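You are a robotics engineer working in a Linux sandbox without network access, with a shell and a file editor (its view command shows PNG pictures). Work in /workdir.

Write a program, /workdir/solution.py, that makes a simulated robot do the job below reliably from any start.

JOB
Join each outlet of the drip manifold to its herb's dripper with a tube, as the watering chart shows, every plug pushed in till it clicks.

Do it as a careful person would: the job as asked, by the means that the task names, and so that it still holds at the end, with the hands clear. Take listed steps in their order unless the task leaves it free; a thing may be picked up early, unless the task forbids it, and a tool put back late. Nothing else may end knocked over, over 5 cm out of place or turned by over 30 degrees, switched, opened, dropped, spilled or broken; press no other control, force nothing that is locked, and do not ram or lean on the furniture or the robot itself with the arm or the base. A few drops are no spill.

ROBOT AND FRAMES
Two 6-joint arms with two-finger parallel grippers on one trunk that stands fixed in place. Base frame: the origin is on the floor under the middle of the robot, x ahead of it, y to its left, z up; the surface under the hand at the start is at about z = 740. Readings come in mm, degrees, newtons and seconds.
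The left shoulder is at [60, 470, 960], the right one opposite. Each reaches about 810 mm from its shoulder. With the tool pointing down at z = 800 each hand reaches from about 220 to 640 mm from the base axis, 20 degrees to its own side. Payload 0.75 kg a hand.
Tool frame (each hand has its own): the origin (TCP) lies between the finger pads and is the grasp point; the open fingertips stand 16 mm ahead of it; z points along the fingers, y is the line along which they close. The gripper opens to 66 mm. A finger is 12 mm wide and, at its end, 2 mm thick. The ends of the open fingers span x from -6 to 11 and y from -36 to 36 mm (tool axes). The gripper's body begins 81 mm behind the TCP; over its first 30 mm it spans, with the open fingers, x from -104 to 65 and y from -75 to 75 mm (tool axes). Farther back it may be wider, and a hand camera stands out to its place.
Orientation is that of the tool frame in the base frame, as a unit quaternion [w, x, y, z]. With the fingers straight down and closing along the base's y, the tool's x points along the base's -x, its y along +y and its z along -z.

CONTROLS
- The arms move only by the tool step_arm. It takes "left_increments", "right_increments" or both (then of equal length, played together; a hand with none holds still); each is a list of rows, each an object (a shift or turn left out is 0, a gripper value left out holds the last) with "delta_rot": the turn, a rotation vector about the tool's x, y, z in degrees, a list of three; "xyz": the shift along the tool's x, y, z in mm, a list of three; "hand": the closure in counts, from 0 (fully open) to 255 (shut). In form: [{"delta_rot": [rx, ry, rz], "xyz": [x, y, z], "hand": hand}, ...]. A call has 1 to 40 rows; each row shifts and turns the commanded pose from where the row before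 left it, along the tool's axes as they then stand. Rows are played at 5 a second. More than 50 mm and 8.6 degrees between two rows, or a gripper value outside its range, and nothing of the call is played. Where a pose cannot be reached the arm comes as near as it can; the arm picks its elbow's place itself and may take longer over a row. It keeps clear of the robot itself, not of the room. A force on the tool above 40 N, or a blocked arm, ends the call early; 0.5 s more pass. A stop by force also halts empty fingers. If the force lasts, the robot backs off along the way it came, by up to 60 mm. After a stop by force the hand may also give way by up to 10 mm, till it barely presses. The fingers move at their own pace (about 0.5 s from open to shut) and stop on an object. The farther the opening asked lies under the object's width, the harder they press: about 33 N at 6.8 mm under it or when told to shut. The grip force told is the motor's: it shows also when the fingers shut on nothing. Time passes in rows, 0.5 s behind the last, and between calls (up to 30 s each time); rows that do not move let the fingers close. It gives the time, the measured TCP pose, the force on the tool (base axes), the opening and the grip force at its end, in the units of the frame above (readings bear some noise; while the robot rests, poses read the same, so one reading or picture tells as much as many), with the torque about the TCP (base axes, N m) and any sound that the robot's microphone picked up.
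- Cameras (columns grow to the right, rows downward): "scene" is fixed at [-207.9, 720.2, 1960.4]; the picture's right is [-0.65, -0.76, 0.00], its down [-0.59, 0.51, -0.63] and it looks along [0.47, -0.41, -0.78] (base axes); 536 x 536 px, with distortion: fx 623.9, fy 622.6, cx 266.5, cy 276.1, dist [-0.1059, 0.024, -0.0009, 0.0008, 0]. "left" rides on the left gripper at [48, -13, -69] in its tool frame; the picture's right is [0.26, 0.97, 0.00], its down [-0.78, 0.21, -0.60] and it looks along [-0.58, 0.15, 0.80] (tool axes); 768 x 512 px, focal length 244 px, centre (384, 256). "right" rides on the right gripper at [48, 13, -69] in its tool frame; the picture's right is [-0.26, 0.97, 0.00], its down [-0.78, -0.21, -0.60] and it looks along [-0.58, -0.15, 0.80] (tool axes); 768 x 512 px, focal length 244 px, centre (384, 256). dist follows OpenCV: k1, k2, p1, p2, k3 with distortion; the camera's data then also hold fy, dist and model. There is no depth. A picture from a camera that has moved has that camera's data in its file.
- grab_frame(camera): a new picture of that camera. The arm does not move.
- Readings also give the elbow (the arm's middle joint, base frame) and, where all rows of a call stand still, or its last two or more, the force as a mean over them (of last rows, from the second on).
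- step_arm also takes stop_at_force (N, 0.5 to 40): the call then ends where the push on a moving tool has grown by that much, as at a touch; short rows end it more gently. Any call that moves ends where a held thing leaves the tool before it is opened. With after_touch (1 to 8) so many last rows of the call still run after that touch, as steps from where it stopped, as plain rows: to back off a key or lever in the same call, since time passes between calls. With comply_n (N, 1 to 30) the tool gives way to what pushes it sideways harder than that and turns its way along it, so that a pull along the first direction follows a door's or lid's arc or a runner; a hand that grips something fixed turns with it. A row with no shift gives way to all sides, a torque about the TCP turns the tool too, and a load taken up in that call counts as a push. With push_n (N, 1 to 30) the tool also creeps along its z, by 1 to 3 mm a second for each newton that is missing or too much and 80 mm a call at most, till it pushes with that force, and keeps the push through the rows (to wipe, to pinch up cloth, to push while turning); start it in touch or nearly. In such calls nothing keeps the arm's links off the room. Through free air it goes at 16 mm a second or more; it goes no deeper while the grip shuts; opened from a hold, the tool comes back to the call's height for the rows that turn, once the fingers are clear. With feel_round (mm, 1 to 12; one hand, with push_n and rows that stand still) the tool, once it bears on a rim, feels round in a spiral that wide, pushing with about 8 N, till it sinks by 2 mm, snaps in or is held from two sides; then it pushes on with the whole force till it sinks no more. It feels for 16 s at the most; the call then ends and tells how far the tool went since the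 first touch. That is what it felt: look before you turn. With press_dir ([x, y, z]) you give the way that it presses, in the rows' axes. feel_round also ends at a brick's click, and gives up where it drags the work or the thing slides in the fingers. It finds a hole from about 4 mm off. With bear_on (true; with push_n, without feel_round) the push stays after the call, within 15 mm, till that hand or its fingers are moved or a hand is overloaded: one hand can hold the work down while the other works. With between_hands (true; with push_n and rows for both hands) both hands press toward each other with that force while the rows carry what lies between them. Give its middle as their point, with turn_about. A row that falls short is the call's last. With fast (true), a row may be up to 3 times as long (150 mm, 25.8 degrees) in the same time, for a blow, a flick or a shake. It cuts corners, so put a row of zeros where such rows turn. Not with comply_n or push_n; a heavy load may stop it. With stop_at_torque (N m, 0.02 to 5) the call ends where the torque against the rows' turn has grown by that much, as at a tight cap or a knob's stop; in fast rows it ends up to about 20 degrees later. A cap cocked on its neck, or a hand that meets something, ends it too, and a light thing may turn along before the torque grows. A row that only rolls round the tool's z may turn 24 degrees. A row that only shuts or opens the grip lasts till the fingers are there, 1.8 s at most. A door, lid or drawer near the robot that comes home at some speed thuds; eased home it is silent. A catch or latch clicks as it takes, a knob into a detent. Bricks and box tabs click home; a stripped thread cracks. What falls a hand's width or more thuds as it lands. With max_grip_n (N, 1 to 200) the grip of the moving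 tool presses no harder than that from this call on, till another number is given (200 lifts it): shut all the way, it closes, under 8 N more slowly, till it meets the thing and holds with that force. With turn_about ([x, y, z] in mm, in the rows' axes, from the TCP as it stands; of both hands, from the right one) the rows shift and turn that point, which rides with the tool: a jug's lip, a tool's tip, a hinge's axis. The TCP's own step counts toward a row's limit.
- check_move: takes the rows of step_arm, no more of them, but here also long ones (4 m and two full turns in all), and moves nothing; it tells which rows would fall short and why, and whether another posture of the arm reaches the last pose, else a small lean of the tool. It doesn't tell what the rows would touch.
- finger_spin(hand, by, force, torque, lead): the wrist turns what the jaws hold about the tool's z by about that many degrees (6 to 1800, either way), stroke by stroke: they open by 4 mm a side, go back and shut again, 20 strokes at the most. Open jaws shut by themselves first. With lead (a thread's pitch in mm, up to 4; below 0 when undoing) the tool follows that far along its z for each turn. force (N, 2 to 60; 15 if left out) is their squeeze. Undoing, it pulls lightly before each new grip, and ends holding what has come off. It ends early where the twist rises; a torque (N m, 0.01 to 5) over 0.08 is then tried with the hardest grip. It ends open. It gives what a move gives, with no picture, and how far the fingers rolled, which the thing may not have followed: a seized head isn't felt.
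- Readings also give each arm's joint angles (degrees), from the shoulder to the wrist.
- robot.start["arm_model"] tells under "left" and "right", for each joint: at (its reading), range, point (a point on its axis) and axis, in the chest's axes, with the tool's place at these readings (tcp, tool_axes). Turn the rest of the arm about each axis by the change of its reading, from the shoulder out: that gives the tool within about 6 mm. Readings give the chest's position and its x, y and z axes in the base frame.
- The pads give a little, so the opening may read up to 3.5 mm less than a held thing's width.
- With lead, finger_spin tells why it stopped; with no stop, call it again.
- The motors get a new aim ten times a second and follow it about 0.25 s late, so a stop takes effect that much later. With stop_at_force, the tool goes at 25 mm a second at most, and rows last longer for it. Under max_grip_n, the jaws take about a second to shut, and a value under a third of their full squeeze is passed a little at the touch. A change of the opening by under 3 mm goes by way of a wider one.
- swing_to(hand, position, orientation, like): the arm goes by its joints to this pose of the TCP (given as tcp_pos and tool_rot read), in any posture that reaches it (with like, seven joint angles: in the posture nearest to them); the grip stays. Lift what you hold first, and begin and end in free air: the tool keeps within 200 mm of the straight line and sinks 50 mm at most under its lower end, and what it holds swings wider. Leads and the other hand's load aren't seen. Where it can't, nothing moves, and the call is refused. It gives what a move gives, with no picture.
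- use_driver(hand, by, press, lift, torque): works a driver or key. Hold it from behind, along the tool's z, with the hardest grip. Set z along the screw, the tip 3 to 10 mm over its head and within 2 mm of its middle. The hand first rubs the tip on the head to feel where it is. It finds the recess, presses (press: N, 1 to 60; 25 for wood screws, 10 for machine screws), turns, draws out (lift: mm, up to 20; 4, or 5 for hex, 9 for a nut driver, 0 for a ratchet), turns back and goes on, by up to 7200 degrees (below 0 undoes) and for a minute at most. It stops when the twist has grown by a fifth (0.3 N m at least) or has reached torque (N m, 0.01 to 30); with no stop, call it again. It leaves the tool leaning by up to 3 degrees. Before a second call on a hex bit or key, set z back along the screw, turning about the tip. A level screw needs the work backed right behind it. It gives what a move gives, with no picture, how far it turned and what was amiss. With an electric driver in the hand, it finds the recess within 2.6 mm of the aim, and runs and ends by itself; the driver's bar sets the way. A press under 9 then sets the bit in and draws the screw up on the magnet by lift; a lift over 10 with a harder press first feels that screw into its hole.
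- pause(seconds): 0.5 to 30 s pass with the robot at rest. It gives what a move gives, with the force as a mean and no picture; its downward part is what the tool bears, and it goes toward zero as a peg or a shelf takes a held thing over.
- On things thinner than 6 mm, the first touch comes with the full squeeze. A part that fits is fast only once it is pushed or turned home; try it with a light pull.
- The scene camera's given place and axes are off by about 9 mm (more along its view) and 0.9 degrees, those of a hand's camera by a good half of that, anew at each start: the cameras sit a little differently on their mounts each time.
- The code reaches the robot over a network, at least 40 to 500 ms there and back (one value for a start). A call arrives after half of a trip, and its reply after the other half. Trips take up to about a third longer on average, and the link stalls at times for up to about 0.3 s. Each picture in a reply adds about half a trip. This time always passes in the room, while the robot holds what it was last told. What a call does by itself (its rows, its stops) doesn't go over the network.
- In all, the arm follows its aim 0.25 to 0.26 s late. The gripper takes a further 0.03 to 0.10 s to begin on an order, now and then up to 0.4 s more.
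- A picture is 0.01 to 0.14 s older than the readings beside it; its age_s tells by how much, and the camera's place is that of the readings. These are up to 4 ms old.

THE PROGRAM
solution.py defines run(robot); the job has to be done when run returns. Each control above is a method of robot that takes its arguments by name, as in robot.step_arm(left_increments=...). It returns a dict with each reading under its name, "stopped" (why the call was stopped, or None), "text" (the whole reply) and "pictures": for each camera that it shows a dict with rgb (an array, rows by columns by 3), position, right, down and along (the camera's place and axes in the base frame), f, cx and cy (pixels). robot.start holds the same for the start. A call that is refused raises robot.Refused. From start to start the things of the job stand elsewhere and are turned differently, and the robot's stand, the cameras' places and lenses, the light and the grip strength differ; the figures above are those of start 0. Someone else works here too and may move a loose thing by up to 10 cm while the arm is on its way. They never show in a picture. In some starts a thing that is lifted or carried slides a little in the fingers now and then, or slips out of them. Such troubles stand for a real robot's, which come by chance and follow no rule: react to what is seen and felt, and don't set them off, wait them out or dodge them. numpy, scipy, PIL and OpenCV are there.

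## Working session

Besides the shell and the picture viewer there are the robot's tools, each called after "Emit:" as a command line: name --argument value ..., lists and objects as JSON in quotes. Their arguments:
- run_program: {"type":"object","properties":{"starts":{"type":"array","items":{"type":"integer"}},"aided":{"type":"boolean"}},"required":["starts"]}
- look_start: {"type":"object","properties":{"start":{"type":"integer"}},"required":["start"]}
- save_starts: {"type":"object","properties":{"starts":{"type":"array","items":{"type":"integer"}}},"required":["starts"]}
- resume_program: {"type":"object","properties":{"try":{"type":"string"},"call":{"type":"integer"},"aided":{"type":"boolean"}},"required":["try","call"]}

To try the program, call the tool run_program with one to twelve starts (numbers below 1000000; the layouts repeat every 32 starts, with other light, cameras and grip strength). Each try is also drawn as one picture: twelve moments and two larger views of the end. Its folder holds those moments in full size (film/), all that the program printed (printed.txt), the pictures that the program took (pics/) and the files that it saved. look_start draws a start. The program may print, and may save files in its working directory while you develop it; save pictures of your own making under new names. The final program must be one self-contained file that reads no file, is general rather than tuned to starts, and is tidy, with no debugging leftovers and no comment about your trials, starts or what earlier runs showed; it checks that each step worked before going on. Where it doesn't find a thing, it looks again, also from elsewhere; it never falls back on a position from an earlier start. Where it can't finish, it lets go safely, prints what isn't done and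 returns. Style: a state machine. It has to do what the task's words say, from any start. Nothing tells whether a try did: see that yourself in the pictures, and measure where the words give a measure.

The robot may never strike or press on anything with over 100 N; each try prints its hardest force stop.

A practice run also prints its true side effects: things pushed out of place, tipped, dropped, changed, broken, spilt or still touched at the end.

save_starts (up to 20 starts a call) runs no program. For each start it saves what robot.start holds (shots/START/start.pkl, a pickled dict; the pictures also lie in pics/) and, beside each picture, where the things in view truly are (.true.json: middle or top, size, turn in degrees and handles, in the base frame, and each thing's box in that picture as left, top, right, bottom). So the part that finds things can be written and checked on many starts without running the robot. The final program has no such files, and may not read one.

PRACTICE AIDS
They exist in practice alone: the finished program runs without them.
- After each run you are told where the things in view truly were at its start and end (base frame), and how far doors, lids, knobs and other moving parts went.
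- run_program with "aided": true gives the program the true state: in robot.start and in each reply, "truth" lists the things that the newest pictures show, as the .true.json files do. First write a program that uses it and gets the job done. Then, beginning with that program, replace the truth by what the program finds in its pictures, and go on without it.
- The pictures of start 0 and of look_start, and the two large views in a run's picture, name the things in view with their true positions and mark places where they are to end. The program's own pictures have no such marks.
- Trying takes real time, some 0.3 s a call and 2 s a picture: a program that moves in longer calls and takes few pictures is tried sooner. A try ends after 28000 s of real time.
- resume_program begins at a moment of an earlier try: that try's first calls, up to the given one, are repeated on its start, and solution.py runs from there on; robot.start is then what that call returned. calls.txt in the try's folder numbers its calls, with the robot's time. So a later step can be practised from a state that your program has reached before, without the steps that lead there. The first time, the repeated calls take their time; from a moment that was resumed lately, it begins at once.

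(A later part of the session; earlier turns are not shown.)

```bash
cd /workdir/dev; cat src/k_poses.py src/z_dev.py
```

```text
# ------------------------------------------------------------------------------------- poses

# A view is the place of the hand, and the azimuth and pitch of its fingers.
TABLE_VIEWS = {"left": [((380, 420, 1000), -15, 2), ((490, 420, 1000), -15, 10)],
               "right": [((380, -250, 1000), 15, 2), ((490, -250, 1000), 15, 10)]}
MIDDLE_VIEWS = {"left": [((335, 130, 1020), -20, -2), ((430, 190, 1030), -35, 10)],
                "right": [((335, -20, 1020), 20, -2), ((430, -50, 1030), 35, 10)]}
ROW_VIEWS = {"left": [((470, 250, 930), -65, 35), ((410, 120, 980), -15, 16), ((440, 110, 960), -15, 40)],
             "right": [((470, -120, 930), 65, 35), ((390, 20, 950), 35, 28), ((430, 50, 960), 25, 50)]}
LABEL_VIEWS = {"left": ((370, 130, 890), -15, 55), "right": ((370, 10, 890), 15, 55)}
CHART_VIEW = ((380, 0, 960), 8, 72)
VIEW_SHIFTS = ((0, 0, 0), (-30, 35, 20), (25, -35, 25), (-45, -20, 45))


def variant(choices, attempt):
    return choices[attempt % len(choices)]


def view_pose(view, shift=(0, 0, 0)):
    place, azimuth, pitch = view
    return np.add(place, shift, dtype=float), pointing(azimuth, pitch)


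def inward_pose(arm, place, azimuth, pitch):
    """The hand at this place, turned by azimuth toward the other hand's side."""
    return arm.eased(np.array(place, float), pointing(-arm.sign * azimuth, pitch))


def shifted(pose, shift):
    return pose[0] + shift, pose[1]


def upright(grip, middle, azimuth, pitch=None):
    """The tool pose that has the held plug at this place: upright, unless a pitch is given."""
    axes = pointing(azimuth, grip.pitch if pitch is None else pitch)
    return middle - axes @ grip.middle, axes


def first_with_room(arm, poses, partner_pose=None):
    for pose in poses:
        if has_room(arm, pose, arm.opening, partner_pose):
            return pose
    raise Setback(f"the {arm.side} hand has no room for the next step")


def escort_pose(arm, partner_pose):
    """A pose that keeps the held end high, and the tube slack, while the other hand has this one."""
    azimuth = azimuth_of(partner_pose[0] - arm.shoulder)
    spans = (((120, 170), (160, 150), (200, 120), (240, 100)) if arm.by_plug else
             ((115, 220), (160, 205), (195, 185), (230, 160), (260, 120)))
    return first_with_room(arm, ((partner_pose[0] + rise * UP - back * heading(azimuth), pointing(azimuth, pitch))
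                                 for back, rise in spans
                                 for pitch in ((25, 35, 45, 15) if arm.by_plug else (45, 55, 65, 35, 25))),
                           partner_pose)


def side_by_side(lower, upper):
    """A leg that ends with both hands before the manifold, where they can pass each other."""
    return {lower: inward_pose(lower, (330, 125 * lower.sign, 1030), 45, 35),
            upper: inward_pose(upper, (310, 95 * upper.sign, 1170), 45, 35)}


def park(arm):
    """Takes the empty hand back, up and out to its own side."""
    home = inward_pose(arm, (340, 50 + 300 * arm.sign, 1030), 15, 15)
    if norm(arm.position - home[0]) > 30:
        back = shifted(arm.pose, -70 * arm.axes[:, 2])
        raised = shifted(back, max(950 - back[0][2], 0) * UP)
        arm.move(*(arm.eased(*pose) for pose in (back, raised) if pose[0][2] < 1100), home)


# ---------------------------------------------------------------------- taking over in the air

GRIP_PITCHES, TUBE_PITCH, TAKING_OPENING = (57, 50, 65, 44, 72), 85, 44.0
FACING_AZIMUTHS = np.array([85, 77, 93, 68, 102])


def plug_grip(pitch):
    """A plug in the tool frame, held well, that stands upright at this pitch."""
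    axis = about_y(pitch) @ UP
    return Plug(GRIP_POINT + 4.5 * axis, axis)


def tube_grip():
    """A plug in the tool frame when the fingers are about to shut on its tube."""
    axis = about_y(TUBE_PITCH) @ UP
    return Plug(GRIP_POINT + [0, 0, 3] + BEST_TAIL * axis, axis)


def pose_facing(arm, middle, azimuths, gap):
    """A pose from which the camera sees a hanging plug, with the fingers this far short of it."""
    return first_with_room(arm, (upright(plug_grip(pitch), middle - gap * heading(azimuth), azimuth)
                                 for pitch in (57, 45, 33) for azimuth in azimuths))


def taking_pose(plug, gap, grip, azimuth, share):
    """The pose this far short of gripping a hanging plug, which follows a share of its sideways lean."""
    side, tail = heading(azimuth + 90), (grip.middle - GRIP_POINT) @ grip.axis
    tilt = aligning(-UP, plug.axis - (1 - share) * (plug.axis @ side) * side)
    axes = tilt @ pointing(azimuth, grip.pitch)
    return plug.along(-tail) - gap * tilt @ heading(azimuth) - axes @ grip.along(-tail), axes


def way_to_take(arm, plug, grips, azimuths):
    """The grip, azimuth and share with which the hand best gets at the hanging plug."""
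    shares = 0.7, 1, 0.3
    for ranks in sorted(np.ndindex(len(grips), len(azimuths), len(shares)), key=lambda r: 2 * r[0] + r[1] + r[2] / 2):
        way = [choices[rank] for choices, rank in zip((grips, azimuths, shares), ranks)]
        if all(has_room(arm, taking_pose(plug, gap, *way), TAKING_OPENING) for gap in (-5, 30)):
            return way
    raise Setback(f"the {arm.side} hand does not get at the hanging plug")


def take_plug(arm, side_view, grips, azimuths):
    """Closes in on a hanging plug, watching it all the way, and grips it."""
    plug = side_view[1]
    grip, azimuth, share = way_to_take(arm, plug, grips, azimuths)
    arm.move(*(arm.eased(*taking_pose(plug, gap, grip, azimuth, share)) for gap in (60, 25)), step=15)
    plug = merged([side_view, sight_plug(arm, plug, 30)])
    arm.open_to(TAKING_OPENING)
    grip, azimuth, share = way_to_take(arm, plug, sorted(grips, key=lambda other: other is not grip),
                                       azimuth + np.array([0, 9, -9]))
    for gaps, tolerance in (((20, 0), 3), ((0,), 4), ((0,), 5), ((0,), 7)):
        arm.move(*(arm.eased(*taking_pose(plug, gap, grip, azimuth, share)) for gap in gaps), step=15)
        view = sight_plug(arm, plug, 30)
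        plug = merged([side_view, view])
        if norm(plug.middle - view[1].middle) > 9:
            plug = view[1]
        own = plug.seen_from(*arm.pose)
        if norm((own.middle - grip.middle) * [1, 0.5, 1]) < tolerance and abs(own.pitch - grip.pitch) < 2 * tolerance:
            break
    else:
        raise Setback("the plug does not come between the fingers")
    arm.open_to(0)
    arm.load, arm.by_plug = plug_in_hand(arm.look(), own.between_pads()), True
    if not arm.holds:
        raise Setback("the fingers have not shut on the plug")


def take_tube(arm, plug, azimuths):
    """Grips the tube a little above this plug; where the fingers miss it, they feel farther and nearer."""
    way = way_to_take(arm, plug, [tube_grip()], azimuths)
    arm.move(arm.eased(*taking_pose(plug, 60, *way)), step=25)
    for gap in (0, -10, 10):
        arm.open_to(TAKING_OPENING)
        arm.move(taking_pose(plug, gap, *way), step=15)
        arm.open_to(0)
        arm.load, arm.by_plug = hanging_by_tube(BEST_TAIL), False
        if arm.holds:
            return
    raise Setback("the fingers have not shut on the tube")


# ---------------------------------------------------------------------------------- plugging in

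STEM_TIP = PLUG_LENGTH / 2 + STEM_LENGTH


def approach(arm, grip, row, number):
    """The azimuth at which the hand best pushes a plug, gripped like this, home; or None."""
    seat = row.sockets()[number] + SEAT_HEIGHT * UP
    lowest_finger_point = (finger_outline(0, 1)[0] - grip.middle) @ grip.axis
    off_the_pads = norm(np.cross(GRIP_POINT - grip.middle, grip.axis))
    if row.pitches[0] < grip.pitch < row.pitches[1] and lowest_finger_point < SEAT_HEIGHT - 0.5 and off_the_pads < 11.5:
        for slant in row.slants:
            azimuth = row.azimuth + 90 - arm.sign * slant
            if all(arm.reaches_easily(*upright(grip, seat + shift, azimuth))
                   for shift in (10 * heading(azimuth), 25 * UP)):
                return azimuth
    return None


def pose_over(arm, top, azimuth, height, pitch=None):
    """The pose that has the stem's tip this high over a socket's top."""
    return upright(arm.load, top + (STEM_TIP + height) * UP, azimuth, pitch)


def stem_tip(arm):
    return arm.load.carried_by(*arm.pose).along(STEM_TIP)


def set_stem_on(arm, top, azimuth):
    """Lowers the stem onto the middle of a socket's top, correcting the aim on the way."""
    for tolerance in (1.8, 2.5, 3.5):
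        for height in (12, 7, 3):
            arm.move(pose_over(arm, top, azimuth, height), step=6)
        if norm((stem_tip(arm) - top)[:2]) < tolerance:
            arm.move(pose_over(arm, top, azimuth, -4), step=3, touching=True)
            return
    raise Setback("the plug does not come to rest over its socket")


def push_home(arm, top, azimuth):
    """Feels the stem into the socket's hole and pushes till the plug clicks.

    A stem that sticks in the hole gets harder pushes. They are aimed a little inward, since the
    soft arm also pushes outward when told to push down.
    """
    arm.clicked = False
    set_stem_on(arm, top, azimuth)
    play({arm: [{}] * 8}, press_dir=(arm.axes.T @ -UP).tolist(), push_n=15, feel_round=6)
    for depth in (22, 36):
        tip = stem_tip(arm) - top
        if not arm.clicked and norm(tip[:2]) < 7.5 and -14 < tip[2] < -4:
            step = depth / 5 * arm.axes.T @ unit(0.4 * unit((arm.shoulder - top) * [1, 1, 0]) - UP)
            play({arm: [{"xyz": (way * step).tolist()} for way in [1] * 5 + [0] * 4 + [-1] * 5]})
    if not arm.clicked:
        arm.load.quality = 0
        arm.move(shifted(arm.pose, (top[2] + 25 - stem_tip(arm)[2]) * UP), step=8)
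        raise Setback("the plug has not clicked")


# ---- development wrapper (not part of the final program)
import pickle, traceback, sys, time as _time
np.set_printoptions(precision=1, suppress=True, linewidth=200)
RESUME = None
STOP_CALL, STOP_SETBACKS = 800, 7
_OUT = open('out.txt', 'w'); _LOG = []; _N = [0, 0, 0.0]; _T0 = _time.time()
def say(*a): _OUT.write(' '.join(map(str, a)) + '\n'); _OUT.flush()
_print = print
def print(*a): _print(f'[{_N[0]}]', *a); say('!!', *a)
class _Proxy:
    def __init__(s, r): s.r, s.start, s.Refused, s.truth = r, r.start, r.Refused, None
    def __getattr__(s, n):
        f = getattr(s.r, n)
        def g(**k):
            r = f(**k); _N[0] += 1
            if n == 'grab_frame':
                _N[1] += 1; s.truth = r.get('truth')
            else:
                _N[2] = r['time']; t = f'{_N[0]} t={r["time"]:.0f}'
                for side in ('left', 'right'):
                    if side + '_increments' in k:
                        t += f" {side[0]}{len(k[side + '_increments'])} {np.array(r[side + '_tcp_pos']).round().astype(int)} F={np.array(r[side + '_wrist_force']).round().astype(int)} w={r[side + '_gripper_width']}"
                extra = [l for l in r['text'].split('\n') if not l.startswith(('time', 'left_', 'right_', 'chest', 'left joints', 'right joints'))]
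                say(t, *extra)
                if r.get('heard') and 'snap' not in str(r['heard']): _print(f"[{_N[0]}] heard", r.get('heard'))
            return r
        return g
def _plain(v):
    if isinstance(v, Plug): return ('Plug', v.__dict__)
    return v
def _rich(v):
    return Plug(**v[1]) if isinstance(v, tuple) and v and isinstance(v[0], str) else v
def _state(job):
    d = {k: v for k, v in job.__dict__.items() if k not in ('robot', 'advance', 'left', 'right', 'arms', 'rows', 'outlets', 'drippers')}
    return dict(job={k: _plain(v) for k, v in d.items()}, arms={a.side: {k: _plain(v) for k, v in a.__dict__.items() if k not in ('robot', 'partner')} for a in job.arms},
                rows=[(r.middle, r.azimuth, set(r.taken)) for r in job.rows])
def _restore(job, d):
    for k, v in d['job'].items(): setattr(job, k, _rich(v))
    for a in job.arms: a.__dict__.update({k: _rich(v) for k, v in d['arms'][a.side].items()})
    for r, v in zip(job.rows, d['rows']): r.middle, r.azimuth, r.taken = v
def _spy(name, fmt, owner=None):
    f = getattr(owner, name) if owner else globals()[name]
    def g(*a, **k):
        r = f(*a, **k)
        try: say('   ', name, fmt(r, *a, **k))
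        except Exception as e: say('    spy failed', name, repr(e))
        return r
    if owner: setattr(owner, name, g)
    else: globals()[name] = g
_pl = lambda p: f'{p.middle} {np.round(p.axis * 100).astype(int)} q={p.quality:.2f}'
_spy('plugs_in_air', lambda r, *a: '; '.join(map(_pl, r)) + ' exp ' + _pl(a[1]))
_spy('merged', lambda r, *a: _pl(r))
_spy('plug_in_hand', lambda r, *a: ' exp '.join(f'{r.middle} pitch {r.pitch:.0f} q={r.quality:.2f}' for r in (r, a[1])))
_TOP = []
_spy('socket_top', lambda r, *a: _TOP.insert(0, r) or f'{r} moved {r - a[2]}')
_spy('follow_row', lambda r, *a: f'{a[1].middle} {a[1].azimuth:.1f}')
_spy('plugs_on_table', lambda r, *a: '; '.join(map(_pl, r)))
_spy('best_pick', lambda r, *a: f'{_pl(r.plug)} -> {r.point} tail {r.tail} open {r.opening} cost {r.cost:.1f} z {np.round(r.axes[:, 2] * 100)}' if r else 'none', Job)
_spy('calibrate_joints', lambda r, *a: ' '.join(str(x.offsets) for x in a[0]) + ' ' + ' '.join(f'{x.middle} {x.azimuth:.0f}' for x in a[1:3]))
_spy('adjust', lambda r, *a: f'n={len(r)} med={np.median(r):.2f} p80={np.percentile(r, 80):.2f}')
_spy('match_labels', lambda r, *a: r)
_spy('settle', lambda r, *a, **k: a[0].position - a[1], Arm)
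def _tip(a): return (a.load.carried_by(*a.pose).along(STEM_TIP) - _TOP[0]) @ about_z(azimuth_of(a.axes[:, 2]))
_spy('sightings', lambda r, *a: f'{a[1].name} {[n for n, _ in r]}')
_spy('sits_in', lambda r, *a: f'{a[1]} {r}')
def run(robot):
    rb = _Proxy(robot); job = Job(rb); state = State.SURVEY; states = {}
    look = Arm.look
    def look2(s):
        p = look(s); say(f'{_N[0]} PIC {_N[1] - 1} {s.side}', *[(*map(int, t['centre']), t['tilt']) for t in rb.truth or [] if t['name'] == 'tube plug' and t['centre'][2] > 845])
        _LOG.append(dict(call=_N[0], side=s.side, joints=p.joints, opening=p.opening, focal=p.focal, centre=p.centre, truth=rb.truth)); return p
    Arm.look = look2
    real_play = play
    def play2(rows, **k):
        a = next(iter(rows))
        if 'push_n' not in k and not (len(rows[a]) == 14 and 'delta_rot' not in rows[a][0]): return real_play(rows, **k)
        t0 = _tip(a); r = real_play(rows, **k)
        say('    PUSH', a.side[0], 'd' if _TOP[0][2] > 805 else 'o', k.get('push_n', 'hard'), 'NOTSTOPPED' * ('push_n' in k and not r['stopped']), 'snap' if 'snap' in str(r.get('heard')) else '----', 'before', t0, 'after', _tip(a), a.load.middle, round(a.load.pitch), 'az', round(azimuth_of(a.axes[:, 2]))); return r
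    globals()['play'] = play2
    if RESUME:
        name, d = pickle.load(open(f'/workdir/runs/{RESUME[0]}/log.pkl', 'rb'))[1][RESUME[1]]
        _restore(job, d); state = State[name]; _N[0] = RESUME[1]
    advance = job.advance
    def advance2(state):
        if _N[0] > STOP_CALL or job.setbacks > STOP_SETBACKS: _print('dev stop'); return State.DONE
        states[_N[0]] = (state.name, pickle.loads(pickle.dumps(_state(job))))
        say(f'== {state.name} call {_N[0]} outlet {job.outlet} real {_time.time() - _T0:.0f}'); return advance(state)
    job.advance = advance2
    try:
        job.run(state)
    except Exception:
        say(traceback.format_exc()); _print(traceback.format_exc()[-600:])
    states[10 ** 6] = ('DONE', _state(job))
    _print('taken', sorted(job.outlets.taken), sorted(job.drippers.taken), f'calls {_N[0]} pics {_N[1]} t {_N[2]:.0f} real {_time.time() - _T0:.0f}')
    pickle.dump((_LOG, states), open('log.pkl', 'wb'))
```

```bash
cd /workdir/dev; cat src/m_job.py
```

```text
# --------------------------------------------------------------------------------------- job

MOST_SETBACKS, MOST_REPEATS, MOST_CHECKS = 20, 3, 3
SOCKET_LOOKS = ((0, 0, 0), (-60, 0, 25), (10, 25, 20), (10, -25, 20))
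PLUG_LOOKS = ((0, 0, 35), (0, 45, 65), (0, -45, 85), (-30, 0, -15))
HANGINGS = ((75, 0), (60, -20), (90, 15), (45, -35))


class State(Enum):
    SURVEY = auto()
    CHOOSE = auto()
    FETCH = auto()
    PRESENT = auto()
    TAKE = auto()
    SWAP = auto()
    CARRY = auto()
    INSERT = auto()
    LOCATE = auto()
    RECOVER = auto()
    LET_GO = auto()
    CHECK = auto()
    DONE = auto()


class Job:
    """The state machine. Each state's method does its step, checks it and gives the next state.

    links gives the dripper of each outlet, and outlet is the one that is being worked on.
    The right hand plugs the drippers from number split on, the left hand all other sockets.
    setbacks counts what has gone wrong with it, repeats what has since the last step ahead.
    """

    def __init__(self, robot):
        self.robot = robot
        self.arms = self.left, self.right = Arm(robot, "left"), Arm(robot, "right")
        self.left.partner, self.right.partner = self.right, self.left
        self.rows = self.outlets, self.drippers = outlet_row(), dripper_row()
        self.links, self.chart_stand, self.split = {}, None, 3
        self.outlet, self.hanging = None, None
        self.setbacks = self.repeats = self.checks = 0
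        self.abandoned, self.failed_picks = set(), []

    def run(self, state=State.SURVEY):
        while state is not State.DONE:
            state = self.advance(state)
        self.report()

    def advance(self, state):
        try:
            return getattr(self, state.name.lower())()
        except (Setback, self.robot.Refused) as setback:
            print(f"{state.name}: {setback}")
            self.setbacks += 1
            self.repeats += 1
            if self.setbacks > MOST_SETBACKS + 3:
                return State.DONE
            if self.setbacks >= MOST_SETBACKS or isinstance(setback, Tangle):
                return State.LET_GO
            return State.LOCATE if isinstance(setback, Moved) and self.repeats > 1 else State.RECOVER

    def report(self):
        if not self.links:
            print("Not done: the chart and the sockets were not made out, so no tube is plugged in.")
        for outlet, dripper in sorted(self.links.items()):
            if outlet not in self.outlets.taken or dripper not in self.drippers.taken:
                print(f"Not done: outlet {outlet + 1} is not joined to its dripper.")

    # ---- where the work on the present tube stands

    @property
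    def open_ends(self):
        """Hand, row and number for each of the tube's sockets that is still to be plugged, in order."""
        dripper = self.links[self.outlet]
        ends = ((self.right if dripper >= self.split else self.left, self.drippers, dripper),
                (self.left, self.outlets, self.outlet))
        return [(arm, row, number) for arm, row, number in ends if number not in row.taken]

    @property
    def half_done(self):
        return len(self.open_ends) == 1

    @property
    def inserter(self):
        return self.open_ends[0][0]

    @property
    def loaded(self):
        return [arm for arm in self.arms if arm.holds]

    def socket_for(self, arm):
        """The next socket that this hand plugs; None if it only has to hold the tube."""
        return next(((row, number) for owner, row, number in self.open_ends if owner is arm), None)

    def suits(self, arm, load, by_plug):
        """Whether the hand can do its share with this hold."""
        if self.socket_for(arm) is None:
            return not by_plug and load.middle[0] - PAD_MIDDLE < LONGEST_GOOD_TAIL
        return by_plug and approach(arm, load, *self.socket_for(arm)) is not None

    def is_ready(self, arm):
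        return arm.holds and self.suits(arm, arm.load, arm.by_plug)

    def inserting_azimuth(self):
        arm, row, number = self.open_ends[0]
        if not self.is_ready(arm):
            raise Setback(f"the plug does not get to its {row.name} as it sits in the {arm.side} hand")
        return approach(arm, arm.load, row, number)

    def next_step(self):
        """The step that follows from what is plugged in and what the hands hold."""
        if not self.links:
            return State.SURVEY
        if self.outlet is None or not self.open_ends:
            return State.CHOOSE
        if not self.loaded:
            return State.FETCH
        if self.half_done:
            return State.CARRY if self.is_ready(self.inserter) else State.PRESENT
        if len(self.loaded) == 1:
            return State.PRESENT
        return State.CARRY if all(map(self.is_ready, self.arms)) else State.SWAP

    def is_seated(self, picture, plug):
        """Whether a plug that was found in this picture is one of those that sit in their sockets."""
        sight = plug.middle - picture.position
        seats = [row.sockets()[n] + SEAT_HEIGHT * UP - picture.position for row in self.rows for n in row.taken]
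        return any(angle_between(sight, seat) < 3.5 and norm(sight) > 0.6 * norm(seat) for seat in seats)

    def require_hold(self, *arms):
        for arm in arms:
            if not arm.holds:
                raise Setback(f"the {'plug' if arm.by_plug else 'tube'} has slipped from the {arm.side} hand")

    # ---- the states, each with its helpers

    def survey(self):
        """Calibrates the hands on the sockets, and reads the chart and the labels."""
        shift = variant(VIEW_SHIFTS, self.setbacks)
        pictures, labels = {arm: [] for arm in self.arms}, []
        for arm in self.arms:
            arm.offsets, arm.tool_shift = np.zeros(6), np.zeros(3)
        play({arm: [{"hand": 0}] for arm in self.arms})
        for index in range(2):
            travel({arm: view_pose(TABLE_VIEWS[arm.side][index], shift) for arm in self.arms})
            for arm in self.arms:
                pictures[arm].append(arm.look())
        for arm in (self.right, self.left):
            calibrate_colours(arm, pictures[arm])
            for view in ROW_VIEWS[arm.side]:
                arm.move(arm.eased(*view_pose(view, shift)))
                pictures[arm].append(arm.look())
            arm.move(arm.eased(*view_pose(LABEL_VIEWS[arm.side], shift)))
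            labels.append(arm.look())
            if arm is self.right:
                arm.move(arm.eased(*view_pose(CHART_VIEW, shift)))
                chart = arm.look()
            park(arm)
            calibrate_mount(arm, pictures[arm] + labels[-1:])
        calibrate_joints(self.arms, *self.rows, pictures[self.right] + pictures[self.left])
        for picture in labels + [chart]:
            picture.place()
        self.chart_stand = find_chart(chart)
        self.links = match_labels(chart_words(chart, self.chart_stand), labels, self.drippers)
        self.split = max((3, 4, 2, 5, 1), key=self.drippers_in_reach)
        return State.CHOOSE

    def drippers_in_reach(self, split):
        """In how many ways the hands get at their drippers when these are shared out like this."""
        return sum(approach(self.right if number >= split else self.left, plug_grip(pitch), self.drippers, number)
                   is not None for number in range(6) for pitch in (50, 60))

    def choose(self):
        """Picks the next link. Each hand works outward from the middle, so no tube is in its way."""
        outlet_of = {dripper: outlet for outlet, dripper in self.links.items()}
        for dripper in (*range(self.split, 6), *reversed(range(self.split))):
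            self.outlet = outlet_of[dripper]
            if self.open_ends and self.outlet not in self.abandoned:
                self.setbacks = self.repeats = 0
                return self.next_step()
        self.outlet = None
        return State.CHECK if self.checks < MOST_CHECKS else State.DONE

    def drawback(self, arm, pick):
        """What speaks against a pick beyond its own cost: extra steps, failures there, the wrong tube."""
        suited = self.suits(arm, pick.load(pick.pose(0)), pick.by_plug)
        failures = sum(norm(pick.point - point) < 20 for point in self.failed_picks)
        if not self.half_done:
            return 2 * (not suited) + 2.5 * failures + max(pick.point[0] - 400, 0) / 400
        away = norm(pick.plug.middle[:2] - self.drippers.sockets()[self.links[self.outlet], :2])
        if away > 330 or pick.by_plug != (arm is self.inserter):
            return np.inf
        return 3 * (not suited) + 2.5 * failures + abs(pick.plug.middle[1] - self.outlets.middle[1]) / 25

    def best_pick(self, picture, earlier=None, reach=np.inf):
        """The best way to grip a loose tube in the picture, or None; it keeps close to an earlier one."""
        obstacles = Obstacles(self.rows, self.chart_stand)
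        picks = [pick for plug in plugs_on_table(picture, earlier and earlier.plug.middle, reach)
                 if obstacles.clearance(plug.middle[None]) > 3 and not self.is_seated(picture, plug)
                 for pick in ways_to_pick(picture, plug)]
        for pick in picks:
            pick.cost += self.drawback(picture.arm, pick)
            if earlier:
                pick.cost += norm(pick.point - earlier.point) / 20 + norm(turn_of(pick.axes.T @ earlier.axes)) / 20
        return next((pick for pick in sorted(picks, key=lambda pick: pick.cost)
                     if pick.cost < np.inf and can_pick(picture.arm, pick, obstacles)), None)

    def search(self):
        """The hand that has found a loose tube, and its way to grip it. It grows less choosy with each look."""
        helper = self.inserter.partner
        places = [(helper, TABLE_VIEWS), (helper, MIDDLE_VIEWS), (self.inserter, TABLE_VIEWS), (self.inserter, MIDDLE_VIEWS)]
        if self.half_done:
            places = [(self.inserter, MIDDLE_VIEWS), (helper, MIDDLE_VIEWS)]
        found = []
        for looks, (arm, view) in enumerate((arm, view) for arm, views in places for view in views[arm.side]):
            park(arm.partner)
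            arm.open_to(FULL_OPENING)
            arm.move(arm.eased(*view_pose(view, variant(VIEW_SHIFTS, self.repeats))))
            pick = self.best_pick(arm.look())
            found = sorted(found + [(arm, pick)] * bool(pick), key=lambda entry: entry[1].cost)
            if found and found[0][1].cost < 1 + 3 * min(looks, 1) + looks:
                break
        if not found:
            raise Setback("no tube is found that can be gripped")
        return found[0]

    def fetch(self):
        """A hand grips a tube, by a plug or a little behind it, and lifts it."""
        arm, pick = self.search()
        park(arm.partner)
        for gap, reach in ((90, 60), (30, 12)):
            if gap > 50 or pick.tail < LONGEST_GOOD_TAIL:
                arm.move(arm.eased(*pick.viewing_pose(gap)))
                picture = arm.look()
                closer = self.best_pick(picture, pick, reach)
                if closer is None and is_gone(picture, pick.plug):
                    raise Setback("the tube is not where it was")
                pick = closer or pick
        self.failed_picks.append(pick.point)
        shut_on(arm, pick)
        if not arm.holds:
            raise Setback("the fingers have not shut on one tube")
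        lift = [pick.pose(40), arm.eased(*shifted(pick.pose(0), [-20, 0, 150 if self.half_done else 200]))]
        if not self.half_done:
            lift.append(inward_pose(arm, (330, pick.point[1], 1170), 25, 10 if pick.by_plug else 30))
        arm.move(*lift, step=30)
        self.require_hold(arm)
        self.failed_picks.pop()
        self.repeats = 0
        if pick.by_plug:
            arm.load = plug_in_hand(arm.look(), arm.load)
        return self.next_step()

    def present(self):
        """The hand that has the tube holds the next plug where the other hand can take over.

        That is the plug at the far end, or the near one once the far one is plugged in.
        """
        giver = self.loaded[0]
        if self.half_done:
            outlet, dripper = self.outlets.sockets()[self.outlet], self.drippers.sockets()[self.links[self.outlet]]
            place = np.array([outlet[0] - 80, min(0.65 * dripper[1] + 0.35 * outlet[1], 190), 905])
            pitch = min(giver.load.pitch, TUBE_PITCH) - variant((0, 12, -8, 20), self.repeats)
            pose = first_with_room(giver, (upright(giver.load, place + [0, giver.sign * aside, 0], azimuth, pitch)
                                           for aside in (0, 30, 60) for azimuth in -giver.sign * FACING_AZIMUTHS))
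            giver.move(giver.eased(*shifted(pose, 90 * UP)), pose, step=25)
            self.hanging = Plug(giver.load.carried_by(*pose).middle, -UP)
        else:
            azimuth, change = variant(HANGINGS, self.repeats)
            pitch, drop = (20, 250) if giver.by_plug else (np.interp(giver.load.middle[0], (70, 110), (40, 20)), 220)
            pose = inward_pose(giver, (325, 65 * giver.sign, 1195), azimuth, pitch + change)
            giver.move(pose, step=30)
            self.hanging = Plug(pose[0] + 66 * heading(-giver.sign * azimuth) - drop * UP, -UP)
        self.require_hold(giver)
        return State.TAKE

    def hanging_plug(self, arm, azimuths):
        """The presented plug as the free hand finds it; the one right under the other hand is not meant."""
        giver = arm.partner
        top = np.inf if self.half_done else giver.position[2] - max(100, 0.8 * giver.load.middle[0] + 30)
        for shift in PLUG_LOOKS:
            arm.move(pose_facing(arm, self.hanging.middle + about_z(azimuths[0]) @ shift, azimuths, 110))
            self.require_hold(giver)
            picture = arm.look()
            plugs = [plug for plug in plugs_in_air(picture, self.hanging, 70 if self.half_done else 140)
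                     if 860 < plug.middle[2] < top and not self.is_seated(picture, plug)]
            sights = [plug.middle - picture.position for plug in plugs if plug.quality > 0.6]
            if not self.half_done and any(angle_between(*pair) > 6 for pair in combinations(sights, 2)):
                raise Tangle("two tubes hang from the hand")
            if plugs:
                return plugs[0] if self.half_done else still_plug(arm, plugs[0], 70)
        raise Setback("no hanging plug is found")

    def take(self):
        """The free hand grips the presented plug, which it has seen from two sides, or the tube above it."""
        giver = self.loaded[0]
        arm = giver.partner
        azimuths = -arm.sign * FACING_AZIMUTHS
        if self.half_done and giver.by_plug:
            take_tube(arm, giver.load.carried_by(*giver.pose), azimuths)
        else:
            sides = -arm.sign * np.array([70, 80, 90] if self.half_done else [120, 110, 130, 100])
            arm.open_to(FULL_OPENING)
            plug = self.hanging_plug(arm, sides)
            arm.move(pose_facing(arm, plug.middle, sides, 60), step=25)
            side_view = sight_plug(arm, Plug(plug.middle, unit(2 * plug.axis - UP)), 60)
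            if self.socket_for(arm):
                grips = [grip for grip in map(plug_grip, GRIP_PITCHES) if self.suits(arm, grip, True)]
                take_plug(arm, side_view, grips, azimuths)
            else:
                arm.move(pose_facing(arm, side_view[1].middle, azimuths, 40), step=25)
                take_tube(arm, merged([side_view, sight_plug(arm, side_view[1], 30)]), azimuths)
        if not self.is_ready(arm):
            arm.load = None
            raise Setback("the plug sits badly between the fingers")
        if self.half_done:
            giver.open_to(36)
            park(giver)
        else:
            arm.move(arm.eased(*shifted(arm.pose, [0, 60 * arm.sign, 0])), step=25)
        self.repeats = 0
        return self.next_step()

    def way_to_socket(self):
        """Places from the front of the table to near the next socket, round the tubes that are plugged in."""
        arm, row, number = self.open_ends[0]
        top, front = row.sockets()[number], self.outlets.middle[0] - 75
        if row is self.outlets:
            return [np.array([front, top[1], 905]), top + 90 * UP - 30 * heading(row.azimuth + 90)]
        near = top + 75 * UP - 45 * heading(row.azimuth + 90 - arm.sign * row.slants[0])
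        taken = [each.sockets()[n][1] for each in self.rows for n in each.taken]
        aside = arm.sign * max(arm.sign * y + 60 for y in taken + [top[1] - 20 * arm.sign])
        return [np.array([front, aside, 950]), np.array([near[0], aside, 925]), near]

    def lead_through(self, places, azimuth, pitch):
        """The inserter takes its plug through these places; a hand that holds the other end comes along."""
        arm, escort, legs = self.inserter, self.inserter.partner, []
        for place in places:
            pose = arm.eased(*upright(arm.load, place, azimuth, pitch))
            legs.append({arm: pose, escort: escort_pose(escort, pose)} if escort.holds else {arm: pose})
        if escort.holds and escort.position[2] < arm.position[2]:
            legs.insert(0, side_by_side(arm, escort))
        travel(*legs, step=25)

    def draw_back(self):
        """Takes a plug that is on its way to a dripper back to the front of the table."""
        if not self.half_done and self.inserter.position[0] > self.outlets.middle[0] - 20:
            self.lead_through(self.way_to_socket()[::-1], azimuth_of(self.inserter.axes[:, 2]), 45)

    def swap(self):
        """A hand whose hold does not suit lets go, so that its end hangs from the other hand."""
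        self.draw_back()
        other, keeper = sorted(self.arms, key=lambda arm: (self.is_ready(arm), arm is not self.inserter))
        travel(side_by_side(keeper, other), side_by_side(other, keeper), step=25)
        self.require_hold(keeper)
        other.open_to(TAKING_OPENING)
        park(other)
        return State.PRESENT

    def carry(self):
        """The plug is brought to where the camera has a good view of its socket."""
        arm, row, _ = self.open_ends[0]
        azimuth, way = self.inserting_azimuth(), self.way_to_socket()
        if self.half_done:
            park(arm.partner)
        if norm((arm.position - way[-1])[:2]) < 80 and arm.position[2] < way[-1][2] + 50:
            way = way[-1:]
        way[-1] = way[-1] + about_z(azimuth) @ variant(SOCKET_LOOKS, self.repeats)
        carriers = self.loaded
        self.lead_through(way, azimuth, 38 if row is self.outlets else min(arm.load.pitch, 55))
        self.require_hold(*carriers)
        return State.INSERT

    def insert(self):
        """The hand pushes its plug into the socket till it clicks, and lets go."""
        arm, row, number = self.open_ends[0]
        pictures, top = [arm.look()], row.sockets()[number]
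        arm.load = plug_in_hand(pictures[0], arm.load)
        if row is self.outlets:
            follow_row(pictures, row, [block_fit(pictures[0])])
            if norm(row.sockets()[number] - top) > 25:
                raise Setback("the manifold has been moved")
        top, azimuth = row.sockets()[number], self.inserting_azimuth()
        arm.move(arm.eased(*pose_over(arm, top - 10 * heading(azimuth), azimuth, 28, min(arm.load.pitch, 55))), step=15)
        pictures.append(arm.look())
        self.require_hold(arm)
        arm.load = plug_in_hand(pictures[-1], arm.load)
        azimuth = self.inserting_azimuth()
        push_home(arm, socket_top(pictures, row, top, 10), azimuth)
        row.taken.add(number)
        self.repeats = 0
        arm.open_to(row.finger_room)
        clear = shifted(arm.pose, 12 * UP - 40 * heading(azimuth))
        arm.move(arm.eased(*clear), step=10)
        arm.move(arm.eased(*shifted(clear, 40 * UP - 60 * heading(azimuth))))
        return self.next_step()

    def locate(self):
        """The hand looks from two places before the manifold where the row of sockets has got to."""
        arm, row, _ = self.open_ends[0]
        self.draw_back()
        pictures = []
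        for aside in (30, -30):
            place = np.array([self.outlets.middle[0] - 70, row.middle[1] + arm.sign * aside, row.height + 130])
            self.lead_through([place], -arm.sign * 15, 22)
            pictures.append(arm.look())
        follow_row(pictures, row, [block_fit(picture) for picture in pictures if row is self.outlets])
        return State.RECOVER

    def park_empty_hands(self):
        for arm in self.arms:
            if not arm.holds:
                arm.open_to(max(arm.opening, 27))
                park(arm)

    def recover(self):
        """Hands without a hold get out of the way. A step that keeps failing is begun with a new grip."""
        self.left.rest(1)
        self.park_empty_hands()
        state = self.next_step()
        if self.repeats <= MOST_REPEATS:
            return state
        self.repeats = 0
        if state is State.CARRY:
            return State.PRESENT if self.half_done else State.SWAP
        return State.LET_GO

    def lay_down(self, arm):
        """Lays a free tube out on the hand's own side, or the end of a plugged one before the manifold."""
        if self.half_done:
            x, y = self.outlets.middle[0] - 100, self.outlets.middle[1] + 40 * arm.sign
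            way = [((x, y, 940), 60, 20), ((x, y, 815), 80, 0)]
        else:
            y = self.drippers.middle[1] + 320 * arm.sign
            way = [((330, y, 1150), 25, 30), ((520, y, 980), 15, 25), ((335, y, 805), 15, 0)]
        arm.move(*(inward_pose(arm, *stop) for stop in way), step=25)

    def let_go(self):
        """Lays down what the hands hold, to begin this tube anew or to leave it undone."""
        try:
            self.park_empty_hands()
            if len(self.loaded) == 2:
                self.swap()
            for arm in self.loaded:
                self.lay_down(arm)
        finally:
            for arm in self.loaded:
                arm.open_to(30)
        self.park_empty_hands()
        if self.setbacks >= MOST_SETBACKS:
            if self.outlet is None:
                return State.DONE
            self.abandoned.add(self.outlet)
            self.outlet = None
        return self.next_step()

    def check(self):
        """Looks whether a socket has come free again, and leaves the hands clear."""
        self.checks += 1
        x, y = self.outlets.middle
        pictures = []
        for arm in self.arms:
            park(arm.partner)
            arm.open_to(FULL_OPENING)
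            arm.move(inward_pose(arm, (x - 115, y + 70 * arm.sign, 950), 20, 30))
            pictures.append(arm.look())
        park(self.right)
        freed = [(row, number) for row in self.rows for picture in pictures
                 for number, _ in sightings(picture, row, 5)
                 if number in row.taken and not any(sits_in(each, row.sockets()[number]) for each in pictures)]
        for row, number in freed:
            row.taken.discard(number)
        return State.CHOOSE if freed else State.DONE


def run(robot):
    Job(robot).run()
```

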